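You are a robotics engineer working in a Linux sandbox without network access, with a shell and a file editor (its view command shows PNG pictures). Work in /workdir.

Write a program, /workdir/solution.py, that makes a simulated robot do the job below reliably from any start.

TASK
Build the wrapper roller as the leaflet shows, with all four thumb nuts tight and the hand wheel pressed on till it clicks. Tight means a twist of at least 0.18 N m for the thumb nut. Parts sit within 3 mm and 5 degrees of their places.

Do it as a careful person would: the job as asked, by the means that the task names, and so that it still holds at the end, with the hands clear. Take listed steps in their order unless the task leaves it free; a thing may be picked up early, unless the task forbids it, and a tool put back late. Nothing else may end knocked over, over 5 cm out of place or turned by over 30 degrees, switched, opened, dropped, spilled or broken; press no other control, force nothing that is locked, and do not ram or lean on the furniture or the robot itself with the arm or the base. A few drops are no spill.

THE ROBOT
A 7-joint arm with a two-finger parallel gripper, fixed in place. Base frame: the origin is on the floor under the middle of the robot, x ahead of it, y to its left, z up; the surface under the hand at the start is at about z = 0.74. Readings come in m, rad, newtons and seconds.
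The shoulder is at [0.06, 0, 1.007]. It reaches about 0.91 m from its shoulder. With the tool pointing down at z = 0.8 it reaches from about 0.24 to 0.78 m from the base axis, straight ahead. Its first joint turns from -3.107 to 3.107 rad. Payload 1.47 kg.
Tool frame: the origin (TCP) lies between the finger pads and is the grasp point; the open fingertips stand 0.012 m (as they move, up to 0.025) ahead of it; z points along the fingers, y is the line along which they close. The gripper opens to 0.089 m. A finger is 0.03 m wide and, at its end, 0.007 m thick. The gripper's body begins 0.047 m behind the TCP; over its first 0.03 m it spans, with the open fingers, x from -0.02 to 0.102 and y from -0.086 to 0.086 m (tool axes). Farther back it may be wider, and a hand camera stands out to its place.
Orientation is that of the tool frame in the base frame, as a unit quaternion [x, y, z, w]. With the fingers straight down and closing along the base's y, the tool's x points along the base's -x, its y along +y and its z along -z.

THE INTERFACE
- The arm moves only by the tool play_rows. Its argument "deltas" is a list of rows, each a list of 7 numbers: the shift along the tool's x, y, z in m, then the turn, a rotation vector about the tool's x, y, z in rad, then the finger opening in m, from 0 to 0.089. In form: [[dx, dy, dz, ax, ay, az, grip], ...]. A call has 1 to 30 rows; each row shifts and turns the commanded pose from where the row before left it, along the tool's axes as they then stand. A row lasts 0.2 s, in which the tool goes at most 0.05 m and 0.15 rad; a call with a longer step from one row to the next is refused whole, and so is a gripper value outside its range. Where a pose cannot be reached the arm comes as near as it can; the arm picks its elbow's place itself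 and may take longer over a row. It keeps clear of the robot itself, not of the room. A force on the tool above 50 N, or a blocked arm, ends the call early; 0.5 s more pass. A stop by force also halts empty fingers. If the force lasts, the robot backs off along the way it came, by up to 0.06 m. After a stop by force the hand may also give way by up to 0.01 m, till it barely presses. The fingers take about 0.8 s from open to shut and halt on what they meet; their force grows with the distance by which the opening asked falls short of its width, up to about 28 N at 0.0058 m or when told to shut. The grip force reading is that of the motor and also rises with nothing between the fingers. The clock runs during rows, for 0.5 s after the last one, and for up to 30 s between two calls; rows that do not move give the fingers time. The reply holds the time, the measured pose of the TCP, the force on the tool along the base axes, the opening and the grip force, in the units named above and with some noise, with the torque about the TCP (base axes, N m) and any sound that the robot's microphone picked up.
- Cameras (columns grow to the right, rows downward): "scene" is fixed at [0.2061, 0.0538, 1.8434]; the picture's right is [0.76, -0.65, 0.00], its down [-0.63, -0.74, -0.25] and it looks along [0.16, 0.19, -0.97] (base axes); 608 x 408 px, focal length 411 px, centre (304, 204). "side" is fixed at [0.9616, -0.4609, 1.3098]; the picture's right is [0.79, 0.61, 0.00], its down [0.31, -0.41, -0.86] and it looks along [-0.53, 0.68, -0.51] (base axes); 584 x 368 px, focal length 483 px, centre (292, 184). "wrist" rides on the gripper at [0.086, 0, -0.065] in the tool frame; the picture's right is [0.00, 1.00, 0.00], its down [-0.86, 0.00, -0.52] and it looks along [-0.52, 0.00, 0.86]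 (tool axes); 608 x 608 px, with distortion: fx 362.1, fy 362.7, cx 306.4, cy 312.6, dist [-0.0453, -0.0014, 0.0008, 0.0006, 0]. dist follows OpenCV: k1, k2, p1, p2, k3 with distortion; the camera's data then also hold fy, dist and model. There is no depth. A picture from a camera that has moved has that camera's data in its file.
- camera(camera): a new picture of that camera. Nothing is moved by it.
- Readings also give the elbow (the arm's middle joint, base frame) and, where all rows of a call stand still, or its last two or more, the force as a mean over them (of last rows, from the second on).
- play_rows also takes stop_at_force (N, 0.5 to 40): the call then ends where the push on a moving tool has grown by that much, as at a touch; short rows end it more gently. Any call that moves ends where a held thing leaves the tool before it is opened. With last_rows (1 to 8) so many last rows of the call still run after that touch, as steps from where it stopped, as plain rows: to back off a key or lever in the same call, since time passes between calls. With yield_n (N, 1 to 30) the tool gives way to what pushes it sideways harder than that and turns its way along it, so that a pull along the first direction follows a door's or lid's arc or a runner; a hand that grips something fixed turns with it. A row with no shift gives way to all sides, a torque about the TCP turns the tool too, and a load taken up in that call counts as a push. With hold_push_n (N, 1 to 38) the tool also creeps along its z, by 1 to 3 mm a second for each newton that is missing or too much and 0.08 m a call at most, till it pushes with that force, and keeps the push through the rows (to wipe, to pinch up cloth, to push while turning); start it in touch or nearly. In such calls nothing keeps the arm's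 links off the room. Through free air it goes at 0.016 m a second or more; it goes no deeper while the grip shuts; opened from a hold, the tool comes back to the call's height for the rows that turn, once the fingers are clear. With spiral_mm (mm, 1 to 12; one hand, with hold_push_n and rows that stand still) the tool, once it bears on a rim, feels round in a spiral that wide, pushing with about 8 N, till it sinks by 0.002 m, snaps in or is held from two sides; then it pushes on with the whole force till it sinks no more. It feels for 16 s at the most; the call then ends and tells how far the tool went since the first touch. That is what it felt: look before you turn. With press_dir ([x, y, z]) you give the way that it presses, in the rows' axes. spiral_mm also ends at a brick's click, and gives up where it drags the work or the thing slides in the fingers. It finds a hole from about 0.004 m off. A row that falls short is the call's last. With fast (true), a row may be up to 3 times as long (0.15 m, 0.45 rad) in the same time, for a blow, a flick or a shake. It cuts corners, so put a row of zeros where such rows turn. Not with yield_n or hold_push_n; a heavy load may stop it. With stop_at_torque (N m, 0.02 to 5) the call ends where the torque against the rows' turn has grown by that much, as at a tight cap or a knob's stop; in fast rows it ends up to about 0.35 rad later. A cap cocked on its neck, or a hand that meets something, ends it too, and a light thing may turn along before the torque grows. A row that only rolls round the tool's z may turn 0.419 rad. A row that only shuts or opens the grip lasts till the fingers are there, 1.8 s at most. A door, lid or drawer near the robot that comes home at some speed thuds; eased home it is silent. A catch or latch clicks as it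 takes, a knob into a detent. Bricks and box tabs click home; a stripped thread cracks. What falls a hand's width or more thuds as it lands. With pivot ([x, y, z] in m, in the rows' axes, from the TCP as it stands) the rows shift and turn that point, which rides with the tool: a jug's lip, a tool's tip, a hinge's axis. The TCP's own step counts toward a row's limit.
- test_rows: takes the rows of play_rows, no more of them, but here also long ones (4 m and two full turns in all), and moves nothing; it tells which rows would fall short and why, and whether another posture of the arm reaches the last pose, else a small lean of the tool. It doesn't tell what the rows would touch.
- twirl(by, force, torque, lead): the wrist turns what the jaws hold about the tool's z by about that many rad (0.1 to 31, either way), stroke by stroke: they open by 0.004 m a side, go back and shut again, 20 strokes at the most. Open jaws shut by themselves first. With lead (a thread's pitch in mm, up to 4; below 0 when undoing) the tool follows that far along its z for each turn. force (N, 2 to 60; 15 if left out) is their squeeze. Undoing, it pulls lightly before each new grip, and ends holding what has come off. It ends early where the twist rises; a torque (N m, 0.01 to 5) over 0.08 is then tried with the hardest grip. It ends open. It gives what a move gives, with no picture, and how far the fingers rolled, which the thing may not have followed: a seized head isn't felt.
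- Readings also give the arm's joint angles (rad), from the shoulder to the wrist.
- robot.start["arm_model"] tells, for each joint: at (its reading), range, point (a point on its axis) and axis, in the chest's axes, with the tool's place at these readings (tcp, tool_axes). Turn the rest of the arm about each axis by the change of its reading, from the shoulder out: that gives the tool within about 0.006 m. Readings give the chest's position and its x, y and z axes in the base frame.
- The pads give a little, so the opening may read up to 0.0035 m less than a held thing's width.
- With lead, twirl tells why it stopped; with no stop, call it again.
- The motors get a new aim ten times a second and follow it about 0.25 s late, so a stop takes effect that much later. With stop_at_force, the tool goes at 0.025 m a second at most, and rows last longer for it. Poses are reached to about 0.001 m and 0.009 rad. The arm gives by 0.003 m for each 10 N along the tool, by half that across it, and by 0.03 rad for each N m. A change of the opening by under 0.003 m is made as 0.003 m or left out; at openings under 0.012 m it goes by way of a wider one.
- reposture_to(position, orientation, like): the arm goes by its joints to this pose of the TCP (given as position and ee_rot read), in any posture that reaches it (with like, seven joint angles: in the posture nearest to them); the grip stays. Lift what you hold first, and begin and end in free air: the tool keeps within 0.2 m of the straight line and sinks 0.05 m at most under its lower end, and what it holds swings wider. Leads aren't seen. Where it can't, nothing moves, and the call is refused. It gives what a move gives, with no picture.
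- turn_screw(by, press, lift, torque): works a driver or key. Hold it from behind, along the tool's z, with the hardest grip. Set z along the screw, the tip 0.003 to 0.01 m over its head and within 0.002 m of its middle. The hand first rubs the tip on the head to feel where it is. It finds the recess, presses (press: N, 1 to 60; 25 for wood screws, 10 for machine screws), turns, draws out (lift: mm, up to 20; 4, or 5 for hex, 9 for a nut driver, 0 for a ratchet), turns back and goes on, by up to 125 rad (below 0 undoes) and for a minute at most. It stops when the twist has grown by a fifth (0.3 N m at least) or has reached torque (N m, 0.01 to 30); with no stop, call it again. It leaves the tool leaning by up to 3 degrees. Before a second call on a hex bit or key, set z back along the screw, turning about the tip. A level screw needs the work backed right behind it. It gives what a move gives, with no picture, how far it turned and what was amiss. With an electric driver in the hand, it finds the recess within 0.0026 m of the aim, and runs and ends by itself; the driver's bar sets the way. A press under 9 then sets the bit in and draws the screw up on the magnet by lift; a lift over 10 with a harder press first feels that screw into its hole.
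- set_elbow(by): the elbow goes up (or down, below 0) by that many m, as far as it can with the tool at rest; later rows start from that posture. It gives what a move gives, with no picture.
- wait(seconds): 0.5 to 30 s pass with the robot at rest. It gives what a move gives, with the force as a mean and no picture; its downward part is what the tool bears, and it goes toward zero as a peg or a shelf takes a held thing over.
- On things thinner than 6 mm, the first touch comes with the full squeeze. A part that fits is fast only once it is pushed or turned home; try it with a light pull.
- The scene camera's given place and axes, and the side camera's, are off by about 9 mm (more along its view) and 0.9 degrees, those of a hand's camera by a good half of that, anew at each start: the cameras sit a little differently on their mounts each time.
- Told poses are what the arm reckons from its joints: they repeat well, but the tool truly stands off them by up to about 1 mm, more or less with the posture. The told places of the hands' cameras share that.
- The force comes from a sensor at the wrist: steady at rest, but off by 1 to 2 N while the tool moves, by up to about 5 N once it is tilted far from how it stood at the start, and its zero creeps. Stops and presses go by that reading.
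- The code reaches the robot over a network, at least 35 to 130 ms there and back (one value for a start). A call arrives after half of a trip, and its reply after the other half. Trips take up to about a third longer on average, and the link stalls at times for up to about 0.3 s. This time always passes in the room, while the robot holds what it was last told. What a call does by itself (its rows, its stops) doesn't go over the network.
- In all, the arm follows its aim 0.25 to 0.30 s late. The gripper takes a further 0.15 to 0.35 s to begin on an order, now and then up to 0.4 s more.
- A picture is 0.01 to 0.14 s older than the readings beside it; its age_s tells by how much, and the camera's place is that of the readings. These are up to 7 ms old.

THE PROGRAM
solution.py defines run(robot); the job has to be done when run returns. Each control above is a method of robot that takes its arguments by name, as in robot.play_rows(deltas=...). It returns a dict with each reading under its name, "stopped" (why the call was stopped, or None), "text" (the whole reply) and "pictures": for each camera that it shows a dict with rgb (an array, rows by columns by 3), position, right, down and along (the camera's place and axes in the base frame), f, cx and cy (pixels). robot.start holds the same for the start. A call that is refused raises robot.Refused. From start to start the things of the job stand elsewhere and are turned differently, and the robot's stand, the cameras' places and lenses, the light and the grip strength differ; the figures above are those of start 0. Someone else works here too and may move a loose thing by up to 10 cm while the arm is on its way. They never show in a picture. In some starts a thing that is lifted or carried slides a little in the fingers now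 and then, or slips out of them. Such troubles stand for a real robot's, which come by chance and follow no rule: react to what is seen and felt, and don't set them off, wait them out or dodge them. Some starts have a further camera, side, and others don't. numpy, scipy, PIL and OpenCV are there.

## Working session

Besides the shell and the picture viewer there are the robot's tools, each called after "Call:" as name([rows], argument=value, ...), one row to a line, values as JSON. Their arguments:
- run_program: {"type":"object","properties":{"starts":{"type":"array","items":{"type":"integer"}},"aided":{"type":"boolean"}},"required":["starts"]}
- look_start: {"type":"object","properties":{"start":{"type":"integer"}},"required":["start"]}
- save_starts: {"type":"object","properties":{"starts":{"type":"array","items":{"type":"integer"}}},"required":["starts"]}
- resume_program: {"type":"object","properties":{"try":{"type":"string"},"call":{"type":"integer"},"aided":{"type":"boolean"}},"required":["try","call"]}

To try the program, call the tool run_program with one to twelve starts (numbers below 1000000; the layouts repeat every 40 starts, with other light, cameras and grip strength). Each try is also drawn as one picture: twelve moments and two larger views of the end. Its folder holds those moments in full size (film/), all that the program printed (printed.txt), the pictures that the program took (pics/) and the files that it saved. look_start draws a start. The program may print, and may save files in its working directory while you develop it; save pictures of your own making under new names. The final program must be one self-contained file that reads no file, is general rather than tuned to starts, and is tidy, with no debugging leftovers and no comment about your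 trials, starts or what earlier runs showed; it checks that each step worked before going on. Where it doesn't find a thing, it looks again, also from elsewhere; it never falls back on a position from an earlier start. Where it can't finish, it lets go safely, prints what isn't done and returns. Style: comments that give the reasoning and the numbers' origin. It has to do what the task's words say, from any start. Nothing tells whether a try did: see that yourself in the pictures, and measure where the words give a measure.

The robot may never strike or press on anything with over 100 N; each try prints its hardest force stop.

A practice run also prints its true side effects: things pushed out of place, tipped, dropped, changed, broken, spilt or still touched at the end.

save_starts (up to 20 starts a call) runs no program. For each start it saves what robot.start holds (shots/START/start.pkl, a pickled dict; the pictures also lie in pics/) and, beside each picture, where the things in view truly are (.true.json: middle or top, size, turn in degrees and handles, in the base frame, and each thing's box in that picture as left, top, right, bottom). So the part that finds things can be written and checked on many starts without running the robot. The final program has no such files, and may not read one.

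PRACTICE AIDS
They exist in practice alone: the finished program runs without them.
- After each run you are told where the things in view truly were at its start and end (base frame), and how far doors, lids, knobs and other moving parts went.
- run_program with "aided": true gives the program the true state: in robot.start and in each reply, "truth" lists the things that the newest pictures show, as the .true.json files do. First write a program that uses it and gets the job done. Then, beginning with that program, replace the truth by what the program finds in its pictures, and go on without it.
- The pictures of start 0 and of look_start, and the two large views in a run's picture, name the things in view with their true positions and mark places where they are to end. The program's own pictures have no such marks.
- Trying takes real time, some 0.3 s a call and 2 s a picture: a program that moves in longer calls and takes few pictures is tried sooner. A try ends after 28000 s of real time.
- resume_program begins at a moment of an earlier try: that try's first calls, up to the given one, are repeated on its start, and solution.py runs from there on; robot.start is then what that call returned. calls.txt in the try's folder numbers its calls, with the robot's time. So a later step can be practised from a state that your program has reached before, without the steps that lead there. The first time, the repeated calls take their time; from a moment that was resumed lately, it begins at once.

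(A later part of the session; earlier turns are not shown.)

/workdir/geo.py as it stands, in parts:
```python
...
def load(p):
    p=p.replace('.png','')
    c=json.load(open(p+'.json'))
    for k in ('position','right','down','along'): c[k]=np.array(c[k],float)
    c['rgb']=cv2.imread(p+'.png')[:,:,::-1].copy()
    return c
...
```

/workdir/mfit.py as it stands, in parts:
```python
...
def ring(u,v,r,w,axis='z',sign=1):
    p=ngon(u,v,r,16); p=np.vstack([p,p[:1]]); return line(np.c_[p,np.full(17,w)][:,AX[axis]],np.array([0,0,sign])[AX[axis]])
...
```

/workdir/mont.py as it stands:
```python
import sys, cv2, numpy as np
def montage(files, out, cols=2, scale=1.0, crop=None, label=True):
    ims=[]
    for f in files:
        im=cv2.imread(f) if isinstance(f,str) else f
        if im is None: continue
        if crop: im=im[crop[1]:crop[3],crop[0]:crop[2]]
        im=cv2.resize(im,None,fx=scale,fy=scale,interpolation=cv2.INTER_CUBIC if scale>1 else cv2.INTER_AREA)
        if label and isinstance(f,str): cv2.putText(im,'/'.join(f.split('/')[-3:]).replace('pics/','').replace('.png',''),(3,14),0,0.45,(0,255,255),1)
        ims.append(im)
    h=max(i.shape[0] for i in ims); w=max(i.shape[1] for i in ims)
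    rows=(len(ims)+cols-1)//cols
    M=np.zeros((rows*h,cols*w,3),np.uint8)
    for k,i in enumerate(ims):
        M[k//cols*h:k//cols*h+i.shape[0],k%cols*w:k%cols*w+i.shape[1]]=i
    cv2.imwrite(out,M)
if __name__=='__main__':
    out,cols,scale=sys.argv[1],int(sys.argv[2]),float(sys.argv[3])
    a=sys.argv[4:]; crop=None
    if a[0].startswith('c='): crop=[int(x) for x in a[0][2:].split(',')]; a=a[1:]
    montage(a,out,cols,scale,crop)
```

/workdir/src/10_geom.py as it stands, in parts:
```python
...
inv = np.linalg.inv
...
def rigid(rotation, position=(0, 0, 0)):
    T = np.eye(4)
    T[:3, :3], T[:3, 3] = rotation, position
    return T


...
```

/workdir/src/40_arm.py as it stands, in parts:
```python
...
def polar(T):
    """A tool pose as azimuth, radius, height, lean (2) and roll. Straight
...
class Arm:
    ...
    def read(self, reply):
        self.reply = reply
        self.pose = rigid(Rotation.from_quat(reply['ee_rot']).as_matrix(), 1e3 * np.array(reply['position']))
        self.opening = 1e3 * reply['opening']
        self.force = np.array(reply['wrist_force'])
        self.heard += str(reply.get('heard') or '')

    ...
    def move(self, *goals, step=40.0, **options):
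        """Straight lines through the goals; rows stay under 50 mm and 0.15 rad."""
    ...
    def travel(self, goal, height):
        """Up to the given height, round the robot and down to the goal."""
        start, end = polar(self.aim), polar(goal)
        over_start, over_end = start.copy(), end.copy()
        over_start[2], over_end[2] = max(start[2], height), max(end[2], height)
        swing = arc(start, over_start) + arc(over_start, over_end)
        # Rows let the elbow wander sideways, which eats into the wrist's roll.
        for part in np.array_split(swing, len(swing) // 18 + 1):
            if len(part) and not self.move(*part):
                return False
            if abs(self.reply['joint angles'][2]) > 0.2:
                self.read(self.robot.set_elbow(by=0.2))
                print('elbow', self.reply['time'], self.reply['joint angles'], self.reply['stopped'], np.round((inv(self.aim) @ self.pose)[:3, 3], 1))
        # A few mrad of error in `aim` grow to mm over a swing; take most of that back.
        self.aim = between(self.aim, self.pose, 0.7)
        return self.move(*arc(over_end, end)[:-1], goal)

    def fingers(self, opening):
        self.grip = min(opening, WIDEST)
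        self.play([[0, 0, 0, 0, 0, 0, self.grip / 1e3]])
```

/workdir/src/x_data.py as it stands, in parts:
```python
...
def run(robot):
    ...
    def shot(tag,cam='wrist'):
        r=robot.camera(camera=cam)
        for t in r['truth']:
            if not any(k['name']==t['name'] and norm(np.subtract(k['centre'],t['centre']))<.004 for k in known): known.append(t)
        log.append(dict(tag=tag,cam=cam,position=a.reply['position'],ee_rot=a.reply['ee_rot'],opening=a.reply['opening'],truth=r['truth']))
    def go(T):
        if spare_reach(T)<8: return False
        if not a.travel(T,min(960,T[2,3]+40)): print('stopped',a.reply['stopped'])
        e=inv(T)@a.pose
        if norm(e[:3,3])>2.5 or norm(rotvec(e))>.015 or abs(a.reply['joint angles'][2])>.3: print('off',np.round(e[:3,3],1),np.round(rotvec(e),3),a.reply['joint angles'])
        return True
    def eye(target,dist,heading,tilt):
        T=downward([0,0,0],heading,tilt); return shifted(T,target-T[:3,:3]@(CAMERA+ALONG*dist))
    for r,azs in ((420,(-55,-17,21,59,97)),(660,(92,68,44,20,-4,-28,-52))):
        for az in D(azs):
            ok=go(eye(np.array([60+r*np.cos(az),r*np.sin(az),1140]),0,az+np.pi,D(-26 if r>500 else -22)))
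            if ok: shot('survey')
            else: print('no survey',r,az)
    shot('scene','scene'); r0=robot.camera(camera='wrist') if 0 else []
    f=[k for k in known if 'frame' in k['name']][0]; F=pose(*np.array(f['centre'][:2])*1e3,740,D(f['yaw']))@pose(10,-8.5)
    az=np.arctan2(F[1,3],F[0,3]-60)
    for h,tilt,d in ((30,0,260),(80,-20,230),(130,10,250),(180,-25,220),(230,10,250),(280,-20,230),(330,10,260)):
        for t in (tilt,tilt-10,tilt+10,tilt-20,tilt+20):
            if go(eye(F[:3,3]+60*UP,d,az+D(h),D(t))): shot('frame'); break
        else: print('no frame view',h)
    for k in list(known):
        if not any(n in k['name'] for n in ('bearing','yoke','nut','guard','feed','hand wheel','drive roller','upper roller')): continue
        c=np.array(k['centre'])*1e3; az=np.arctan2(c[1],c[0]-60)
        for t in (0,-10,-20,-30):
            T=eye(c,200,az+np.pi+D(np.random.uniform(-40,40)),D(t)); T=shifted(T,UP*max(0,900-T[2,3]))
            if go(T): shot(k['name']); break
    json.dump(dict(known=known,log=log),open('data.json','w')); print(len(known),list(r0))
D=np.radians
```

```bash
cd /workdir; cat runs/018_start1/printed.txt | head -40; grep -B1 elbow runs/018_start1/calls.txt | head -20; python3 mont.py v/a.png 4 0.8 $(ls runs/018_start1/pics/*wrist.png | sed -n 2,13p)
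```

```text
elbow 5.6 [0.148, -0.532, -0.429, 2.342, -0.264, 1.108, -1.187] None [-0.  -0.1  0.2]
elbow 10.7 [-0.738, -0.712, -0.176, 2.538, -0.171, 0.929, 0.14] None [ 0.5 -0.7 -0.1]
elbow 17.6 [0.112, -0.724, 0.206, 2.546, 0.199, 0.929, -0.164] None [-1.2 -0.1  0.3]
elbow 21.6 [0.62, -0.745, 0.323, 2.532, 0.328, 0.96, -0.26] None [-0.2  0.2 -0.4]
off [-0.2 -0.  -0.2] [-0.003  0.003 -0.005] [0.621, -0.747, 0.326, 2.534, 0.323, 0.956, -0.267]
elbow 25.6 [1.306, -0.74, 0.307, 2.534, 0.305, 0.956, -0.251] None [-0.6  0.4  0.2]
off [-0.  -0.6  0.3] [-0.     0.001 -0.002] [1.304, -0.74, 0.311, 2.534, 0.307, 0.955, -0.25]
elbow 30.2 [1.126, 0.143, 0.51, 1.833, -0.106, 0.731, 0.068] None [ 0.5 -0.9 -0.4]
off [ 0.5 -0.9 -0.4] [ 0.001 -0.    -0.003] [1.126, 0.143, 0.51, 1.833, -0.106, 0.731, 0.068]
elbow 34.8 [0.874, 0.133, 0.328, 1.836, -0.061, 0.73, 0.037] None [-0.2 -0.3  0.1]
off [-0.4  0.7  0.3] [-0.002 -0.002  0.007] [0.876, 0.133, 0.326, 1.836, -0.066, 0.73, 0.047]
elbow 45.0 [0.152, 0.124, -0.236, 1.841, 0.051, 0.724, -0.035] None [-0.3  1.  -0.5]
elbow 48.8 [0.023, 0.143, -0.543, 1.836, 0.117, 0.733, -0.079] None [ 0.1  0.6 -0.9]
off [ 0.1  0.6 -0.9] [ 0.001 -0.001  0.001] [0.023, 0.143, -0.543, 1.836, 0.117, 0.733, -0.079]
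elbow 52.5 [-0.234, 0.164, -0.719, 1.831, 0.173, 0.74, -0.119] None [ 0.1  0.4 -0.4]
off [ 0.1  0.3 -0.4] [-0.003 -0.002  0.004] [-0.23, 0.164, -0.721, 1.831, 0.166, 0.74, -0.106]
elbow 57.2 [-0.014, 0.063, -0.731, 1.957, 0.051, 0.916, 1.309] None [0.3 0.1 0. ]
elbow 60.7 [0.089, 0.021, -0.661, 2.044, 0.01, 1.08, 2.562] None [-0.8 -0.4  0.5]
off [ 0.2  0.2 -0.2] [0.004 0.    0.004] [0.089, 0.019, -0.66, 2.053, 0.01, 1.073, 2.564]
elbow 65.2 [0.182, 0.286, -0.602, 1.772, -0.182, 1.239, 1.923] None [ 0.2 -0.4 -0. ]
off [ 0.5  0.2 -0.1] [-0.001 -0.003  0.003] [0.178, 0.307, -0.599, 1.82, -0.176, 1.173, 1.936]
elbow 70.0 [-0.314, 0.443, -0.44, 1.494, 0.291, 1.388, 0.586] None [-0.6 -0.  -0.8]
off [ 0.4 -0.2  0.5] [ 0.004 -0.001 -0.001] [-0.319, 0.461, -0.433, 1.532, 0.309, 1.337, 0.571]
elbow 75.2 [-0.178, -0.202, -0.342, 2.436, -0.133, 0.457, 0.099] None [-0.1  0.3  0.6]
off [ 0.2 -0.3 -0.8] [-0.001 -0.004 -0.007] [-0.171, -0.131, -0.353, 2.478, -0.115, 0.354, 0.08]
elbow 80.2 [-0.164, 0.426, -0.271, 1.496, -0.01, 1.36, -0.775] None [-0.3 -0.6  0. ]
elbow 104.9 [-0.038, -0.079, 0.393, 2.203, 0.035, 1.014, -0.063] None [-0.5 -0.2  0.2]
off [-0.3 -0.1 -0.9] [-0.002 -0.    -0.001] [-0.035, -0.024, 0.396, 2.267, 0.01, 0.897, -0.044]
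elbow 114.6 [-0.208, -0.45, 0.246, 2.541, 0.12, 1.044, 0.283] None [ 0.6 -0.   0.2]
elbow 119.3 [-0.15, 0.169, 0.291, 1.923, -0.052, 1.058, -0.417] None [-0.3 -0.5  0.2]
elbow 123.0 [-0.073, 0.379, 0.216, 1.635, -0.086, 1.136, 0.091] None [-0.1 -0.4 -0.1]
elbow 132.7 [-0.119, -0.18, 0.209, 2.313, 0.044, 1.009, 0.234] None [0.5 0.3 0.9]
elbow 155.7 [-0.644, 0.332, -0.276, 1.709, 0.105, 1.117, 0.319] None [0.3 0.5 1.5]
16 []
1 4.3 s play_rows
2 5.6 s set_elbow
3 9.6 s play_rows
4 10.7 s set_elbow
--
10 16.7 s play_rows
11 17.6 s set_elbow
--
14 20.6 s play_rows
15 21.6 s set_elbow
--
18 24.5 s play_rows
19 25.6 s set_elbow
--
22 29.3 s play_rows
23 30.2 s set_elbow
--
26 33.9 s play_rows
27 34.8 s set_elbow
--
```

View /workdir/v/a.png

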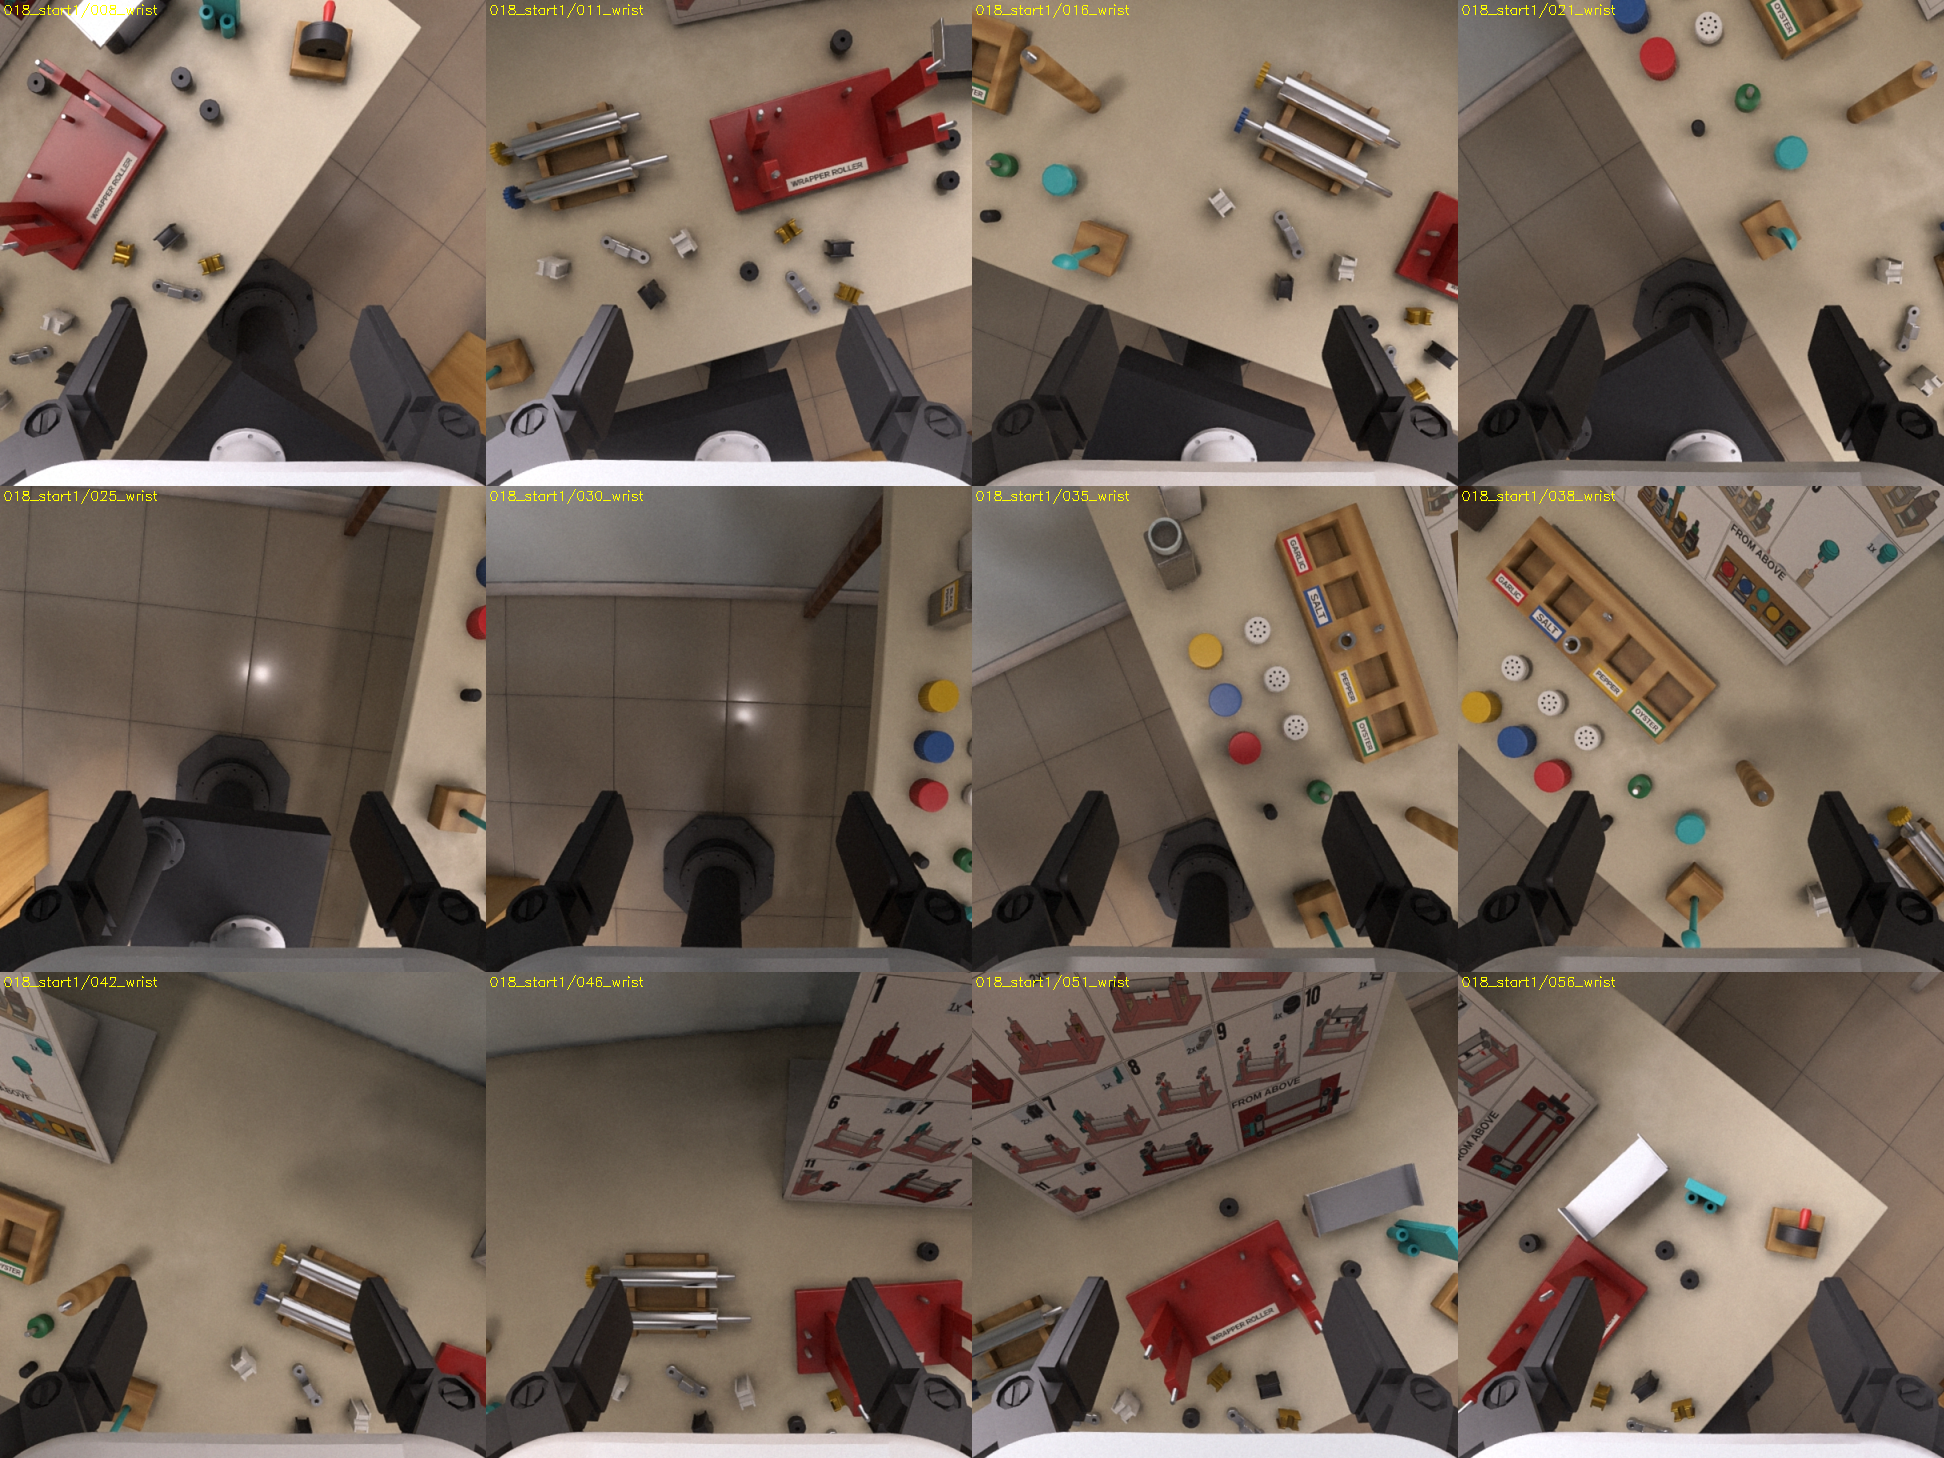

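```bash
cd /workdir && cat > /tmp/k.py <<'E'
exec(open('src/10_geom.py').read())
import pickle
for s in range(20):
    r=pickle.load(open(f'shots/{s}/start.pkl','rb')); T=rigid(Rotation.from_quat(r['ee_rot']).as_matrix(),1e3*np.array(r['position'])); w=r['pictures']['wrist']
    C=rigid(np.c_[w['right'],w['down'],w['along']],1e3*w['position']); M=inv(T)@C
    print(s,np.round(M[:3,3],1),np.round(M[:3,2],3),np.round(M[:3,0],2),w['rgb'].shape,w['f'],w['cx'],w['cy'],np.round(w.get('dist',[0]),3),w.get('model'),np.round(r['position'],2),list(r['pictures']))
E
python3 /tmp/k.py; python3 mont.py v/a.png 5 0.6 shots/{0,1,2,3,4,5,6,7,8,9,10,11,12,13,14,15,16,17,18,19}/pics/000_wrist.png
```

```text
0 [ 86.8  -0.2 -64.4] [-0.518 -0.     0.855] [0. 1. 0.] (608, 608, 3) 362.1 306.4 312.6 [-0.045 -0.001  0.001  0.001  0.   ] radial [0.41 0.23 1.02] ['scene', 'wrist', 'side']
1 [ 86.8  -0.3 -64.8] [-0.518 -0.001  0.855] [0. 1. 0.] (608, 608, 3) 362.1 306.4 312.6 [-0.045 -0.001  0.001  0.001  0.   ] radial [0.45 0.1  1.03] ['scene', 'wrist', 'side']
2 [ 86.8   0.  -64.1] [-0.517 -0.     0.856] [-0.  1. -0.] (608, 608, 3) 362.1 306.4 312.6 [-0.045 -0.001  0.001  0.001  0.   ] radial [0.26 0.34 1.09] ['scene', 'wrist', 'side']
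3 [ 85.6   0.6 -64.7] [-0.516  0.003  0.857] [ 0.  1. -0.] (608, 608, 3) 362.1 306.4 312.6 [-0.045 -0.001  0.001  0.001  0.   ] radial [0.45 0.11 1.  ] ['scene', 'wrist', 'side']
4 [ 86.   -0.3 -64.8] [-0.517  0.     0.856] [0. 1. 0.] (608, 608, 3) 362.1 306.4 312.6 [-0.045 -0.001  0.001  0.001  0.   ] radial [0.41 0.07 1.1 ] ['scene', 'wrist', 'side']
5 [ 86.9   0.7 -64.6] [-0.516 -0.     0.856] [0. 1. 0.] (608, 608, 3) 362.1 306.4 312.6 [-0.045 -0.001  0.001  0.001  0.   ] radial [ 0.46 -0.08  1.04] ['scene', 'wrist', 'side']
6 [ 85.4   0.6 -64.4] [-0.516  0.002  0.856] [-0.  1. -0.] (608, 608, 3) 362.1 306.4 312.6 [-0.045 -0.001  0.001  0.001  0.   ] radial [0.29 0.25 1.  ] ['scene', 'wrist', 'side']
7 [ 85.8   0.8 -63.8] [-0.518 -0.001  0.855] [-0.  1.  0.] (608, 608, 3) 362.1 306.4 312.6 [-0.045 -0.001  0.001  0.001  0.   ] radial [0.39 0.02 1.08] ['scene', 'wrist', 'side']
8 [ 86.7  -0.3 -64.6] [-0.517  0.     0.856] [0. 1. 0.] (608, 608, 3) 362.1 306.4 312.6 [-0.045 -0.001  0.001  0.001  0.   ] radial [0.08 0.47 1.02] ['scene', 'wrist', 'side']
9 [ 86.1   0.9 -64.7] [-0.517 -0.     0.856] [-0.  1.  0.] (608, 608, 3) 362.1 306.4 312.6 [-0.045 -0.001  0.001  0.001  0.   ] radial [0.37 0.14 1.01] ['scene', 'wrist', 'side']
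10 [ 87.2   0.6 -64.7] [-0.518  0.001  0.855] [0. 1. 0.] (608, 608, 3) 362.1 306.4 312.6 [-0.045 -0.001  0.001  0.001  0.   ] radial [0.49 0.02 1.04] ['scene', 'wrist', 'side']
11 [ 86.5  -0.8 -64.6] [-0.518  0.     0.855] [-0.  1. -0.] (608, 608, 3) 362.1 306.4 312.6 [-0.045 -0.001  0.001  0.001  0.   ] radial [0.39 0.04 1.05] ['scene', 'wrist', 'side']
12 [ 86.7  -1.1 -64.4] [-0.515  0.001  0.857] [-0.  1. -0.] (608, 608, 3) 362.1 306.4 312.6 [-0.045 -0.001  0.001  0.001  0.   ] radial [0.36 0.3  1.  ] ['scene', 'wrist', 'side']
13 [ 87.    0.1 -64.5] [-0.516 -0.     0.856] [-0.  1.  0.] (608, 608, 3) 362.1 306.4 312.6 [-0.045 -0.001  0.001  0.001  0.   ] radial [0.32 0.35 1.08] ['scene', 'wrist', 'side']
14 [ 86.1  -0.9 -64.3] [-0.518  0.002  0.855] [ 0.  1. -0.] (608, 608, 3) 362.1 306.4 312.6 [-0.045 -0.001  0.001  0.001  0.   ] radial [ 0.42 -0.06  1.1 ] ['scene', 'wrist', 'side']
15 [ 87.1  -0.5 -64.7] [-0.517  0.001  0.856] [-0.  1. -0.] (608, 608, 3) 362.1 306.4 312.6 [-0.045 -0.001  0.001  0.001  0.   ] radial [0.43 0.3  1.  ] ['scene', 'wrist', 'side']
16 [ 87.    0.2 -64.9] [-0.518 -0.001  0.855] [0. 1. 0.] (608, 608, 3) 362.1 306.4 312.6 [-0.045 -0.001  0.001  0.001  0.   ] radial [0.46 0.08 1.04] ['scene', 'wrist', 'side']
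17 [ 86.   -0.7 -64.7] [-0.515  0.001  0.857] [0. 1. 0.] (608, 608, 3) 362.1 306.4 312.6 [-0.045 -0.001  0.001  0.001  0.   ] radial [0.19 0.42 1.1 ] ['scene', 'wrist', 'side']
18 [ 86.6   0.8 -64.7] [-0.517 -0.     0.856] [-0.  1. -0.] (608, 608, 3) 362.1 306.4 312.6 [-0.045 -0.001  0.001  0.001  0.   ] radial [0.31 0.33 1.04] ['scene', 'wrist', 'side']
19 [ 85.5  -0.3 -64.7] [-0.516  0.     0.857] [0. 1. 0.] (608, 608, 3) 362.1 306.4 312.6 [-0.045 -0.001  0.001  0.001  0.   ] radial [0.15 0.34 1.1 ] ['scene', 'wrist', 'side']
```

View /workdir/v/a.png

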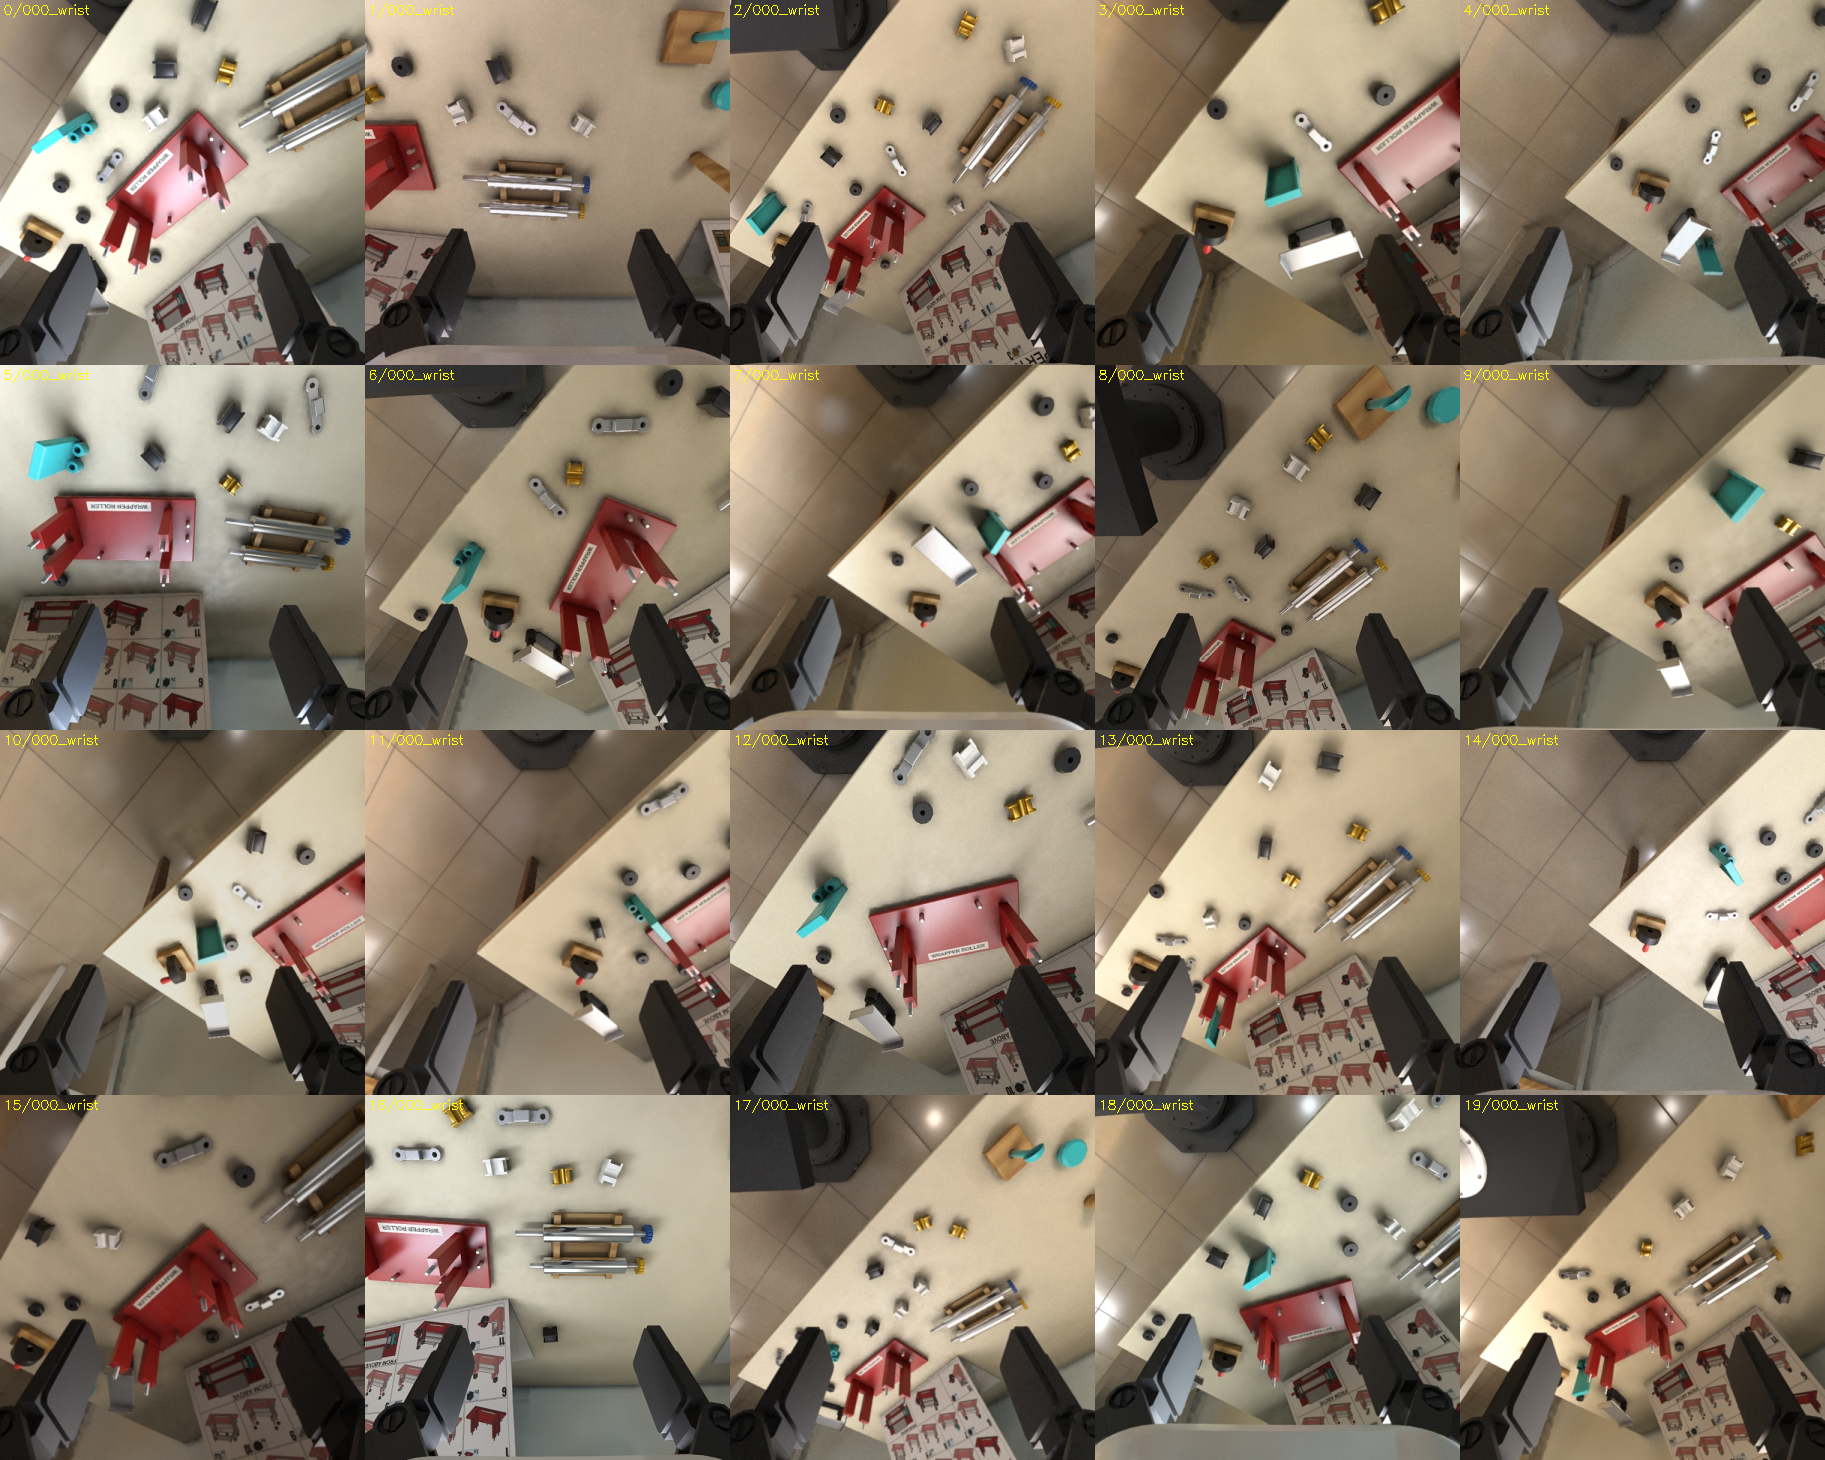

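```bash
cd /workdir && cat > /tmp/k.py <<'E'
exec(open('src/10_geom.py').read())
import json,glob
d=json.load(open('runs/018_start1/data.json')); L=[l for l in d['log'] if l['cam']=='wrist']
fs=sorted(glob.glob('runs/018_start1/pics/*_wrist.json'))[1:]
print(len(L),len(fs))
for l,f in list(zip(L,fs))[::2]:
    w=json.load(open(f)); T=rigid(Rotation.from_quat(l['ee_rot']).as_matrix(),1e3*np.array(l['position']))
    C=rigid(np.c_[w['right'],w['down'],w['along']],1e3*np.array(w['position'])); M=inv(T)@C
    print(l['tag'],np.round(M[:3,3],1),np.round(M[:3,2],4),np.round(T[:3,:3]@(M[:3,3]-[86.2,0,-64.6]),1),w['age_s'])
E
python3 /tmp/k.py
```

```text
34 34
survey [ 86.1   0.9 -64.5] [-5.165e-01  4.000e-04  8.563e-01] [-0.7 -0.5 -0.1] 0.039
survey [ 85.9  -0.2 -64.9] [-0.5175  0.0015  0.8556] [-0.5  0.1  0.2] 0.039
survey [ 86.1  -0.7 -64.5] [-0.5193  0.0014  0.8546] [-0.7 -0.1 -0.1] 0.022
survey [ 86.1  -0.  -64.9] [-5.180e-01 -4.000e-04  8.554e-01] [-0.1 -0.2  0.2] 0.026
survey [ 85.7   0.1 -65.1] [-5.159e-01  6.000e-04  8.566e-01] [-0.5 -0.3  0.2] 0.015
survey [ 85.7   0.3 -64.6] [-0.5161  0.002   0.8565] [-0.5 -0.1 -0.2] 0.029
frame [ 86.6  -0.5 -64.6] [-5.168e-01 -2.000e-04  8.561e-01] [-0.4 -0.5  0. ] 0.024
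frame [ 86.4   0.4 -64.4] [-5.162e-01  1.000e-04  8.564e-01] [-0.3 -0.2 -0.2] 0.024
frame [ 85.7   0.2 -64.3] [-0.5163  0.001   0.8565] [-0.4 -0.4 -0.2] 0.029
frame [ 86.5  -0.7 -64.6] [-0.5194 -0.001   0.8545] [-0.8 -0.1 -0.1] 0.019
brass bearing [ 86.    0.6 -64.7] [-0.5166  0.0015  0.8561] [-0.5 -0.5  0.1] 0.026
white bearing [ 85.8   0.1 -64.3] [-5.172e-01  3.000e-04  8.558e-01] [-0.4 -0.2 -0.3] 0.036
black bearing [ 85.8   0.6 -64.4] [-5.165e-01  2.000e-04  8.564e-01] [-0.6 -0.5 -0.2] 0.02
upper roller [ 85.6  -0.2 -64.4] [-0.5163  0.0038  0.8564] [-0.6  0.1 -0.2] 0.044
steel yoke [ 85.8   0.5 -64.4] [-0.5161  0.0011  0.8565] [-0.5 -0.4 -0.2] 0.018
teal gear guard [ 85.8   0.2 -64.6] [-0.5172  0.0012  0.8559] [-0.4 -0.   0. ] 0.039
thumb nut [ 85.5   0.2 -64.9] [-5.158e-01  8.000e-04  8.567e-01] [-0.7 -0.2  0.3] 0.019
```

```bash
cd /workdir && python3 - <<'E'
s=open('src/40_arm.py').read()
a=s.index("        # Rows let the elbow"); b=s.index("        # A few mrad")
s=s[:a]+'''        for part in np.array_split(swing, len(swing) // 18 + 1):
            if len(part) and not (self.move(*part) and self.raise_elbow()):
                return False
'''+s[b:]
s=s.replace('''    def fingers(''','''    def raise_elbow(self):
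        """Rows let the elbow wander sideways, which eats into the wrist's roll."""
        q = list(self.reply['joint angles'])
        if abs(q[2]) > 0.25:
            q[0], q[2], q[4], q[6] = polar(self.aim)[0], 0.0, 0.0, -polar(self.aim)[5]
            try:
                self.read(self.robot.reposture_to(
                    position=(self.aim[:3, 3] / 1e3).tolist(), like=[float(x) for x in q],
                    orientation=Rotation.from_matrix(self.aim[:3, :3]).as_quat().tolist()))
            except self.robot.Refused:
                print('refused reposture')
        return not self.reply['stopped']

    def fingers(''')
open('src/40_arm.py','w').write(s)
s=open('src/x_data.py').read()
a=s.index("    for r,azs in"); b=s.index("    shot('scene'")
s=s[:a]+'''    def ring(r,azs,tilt):
        for az in azs:
            if go(eye(np.array([60+r*np.cos(az),r*np.sin(az),1140]),0,az+np.pi,D(tilt))): shot('survey')
            else: print('no survey',r,az)
    ring(420,D([100,66,32,-2,-36,-70]),-22)
    f=[k for k in known if 'frame' in k['name']][0]; az=np.arctan2(f['centre'][1],f['centre'][0]-.06)
    ring(600,az+D([-42,-18,6,30,54]),-26)
'''+s[b:]
s=s.replace("    shot('scene','scene'); r0=robot.camera(camera='wrist') if 0 else []\n","").replace(",list(r0))",")").replace("[2])>.3","[2])>.45")
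open('src/x_data.py','w').write(s)
E
cat src/10_geom.py src/40_arm.py src/x_data.py > solution.py
```

```text
(no output)
```

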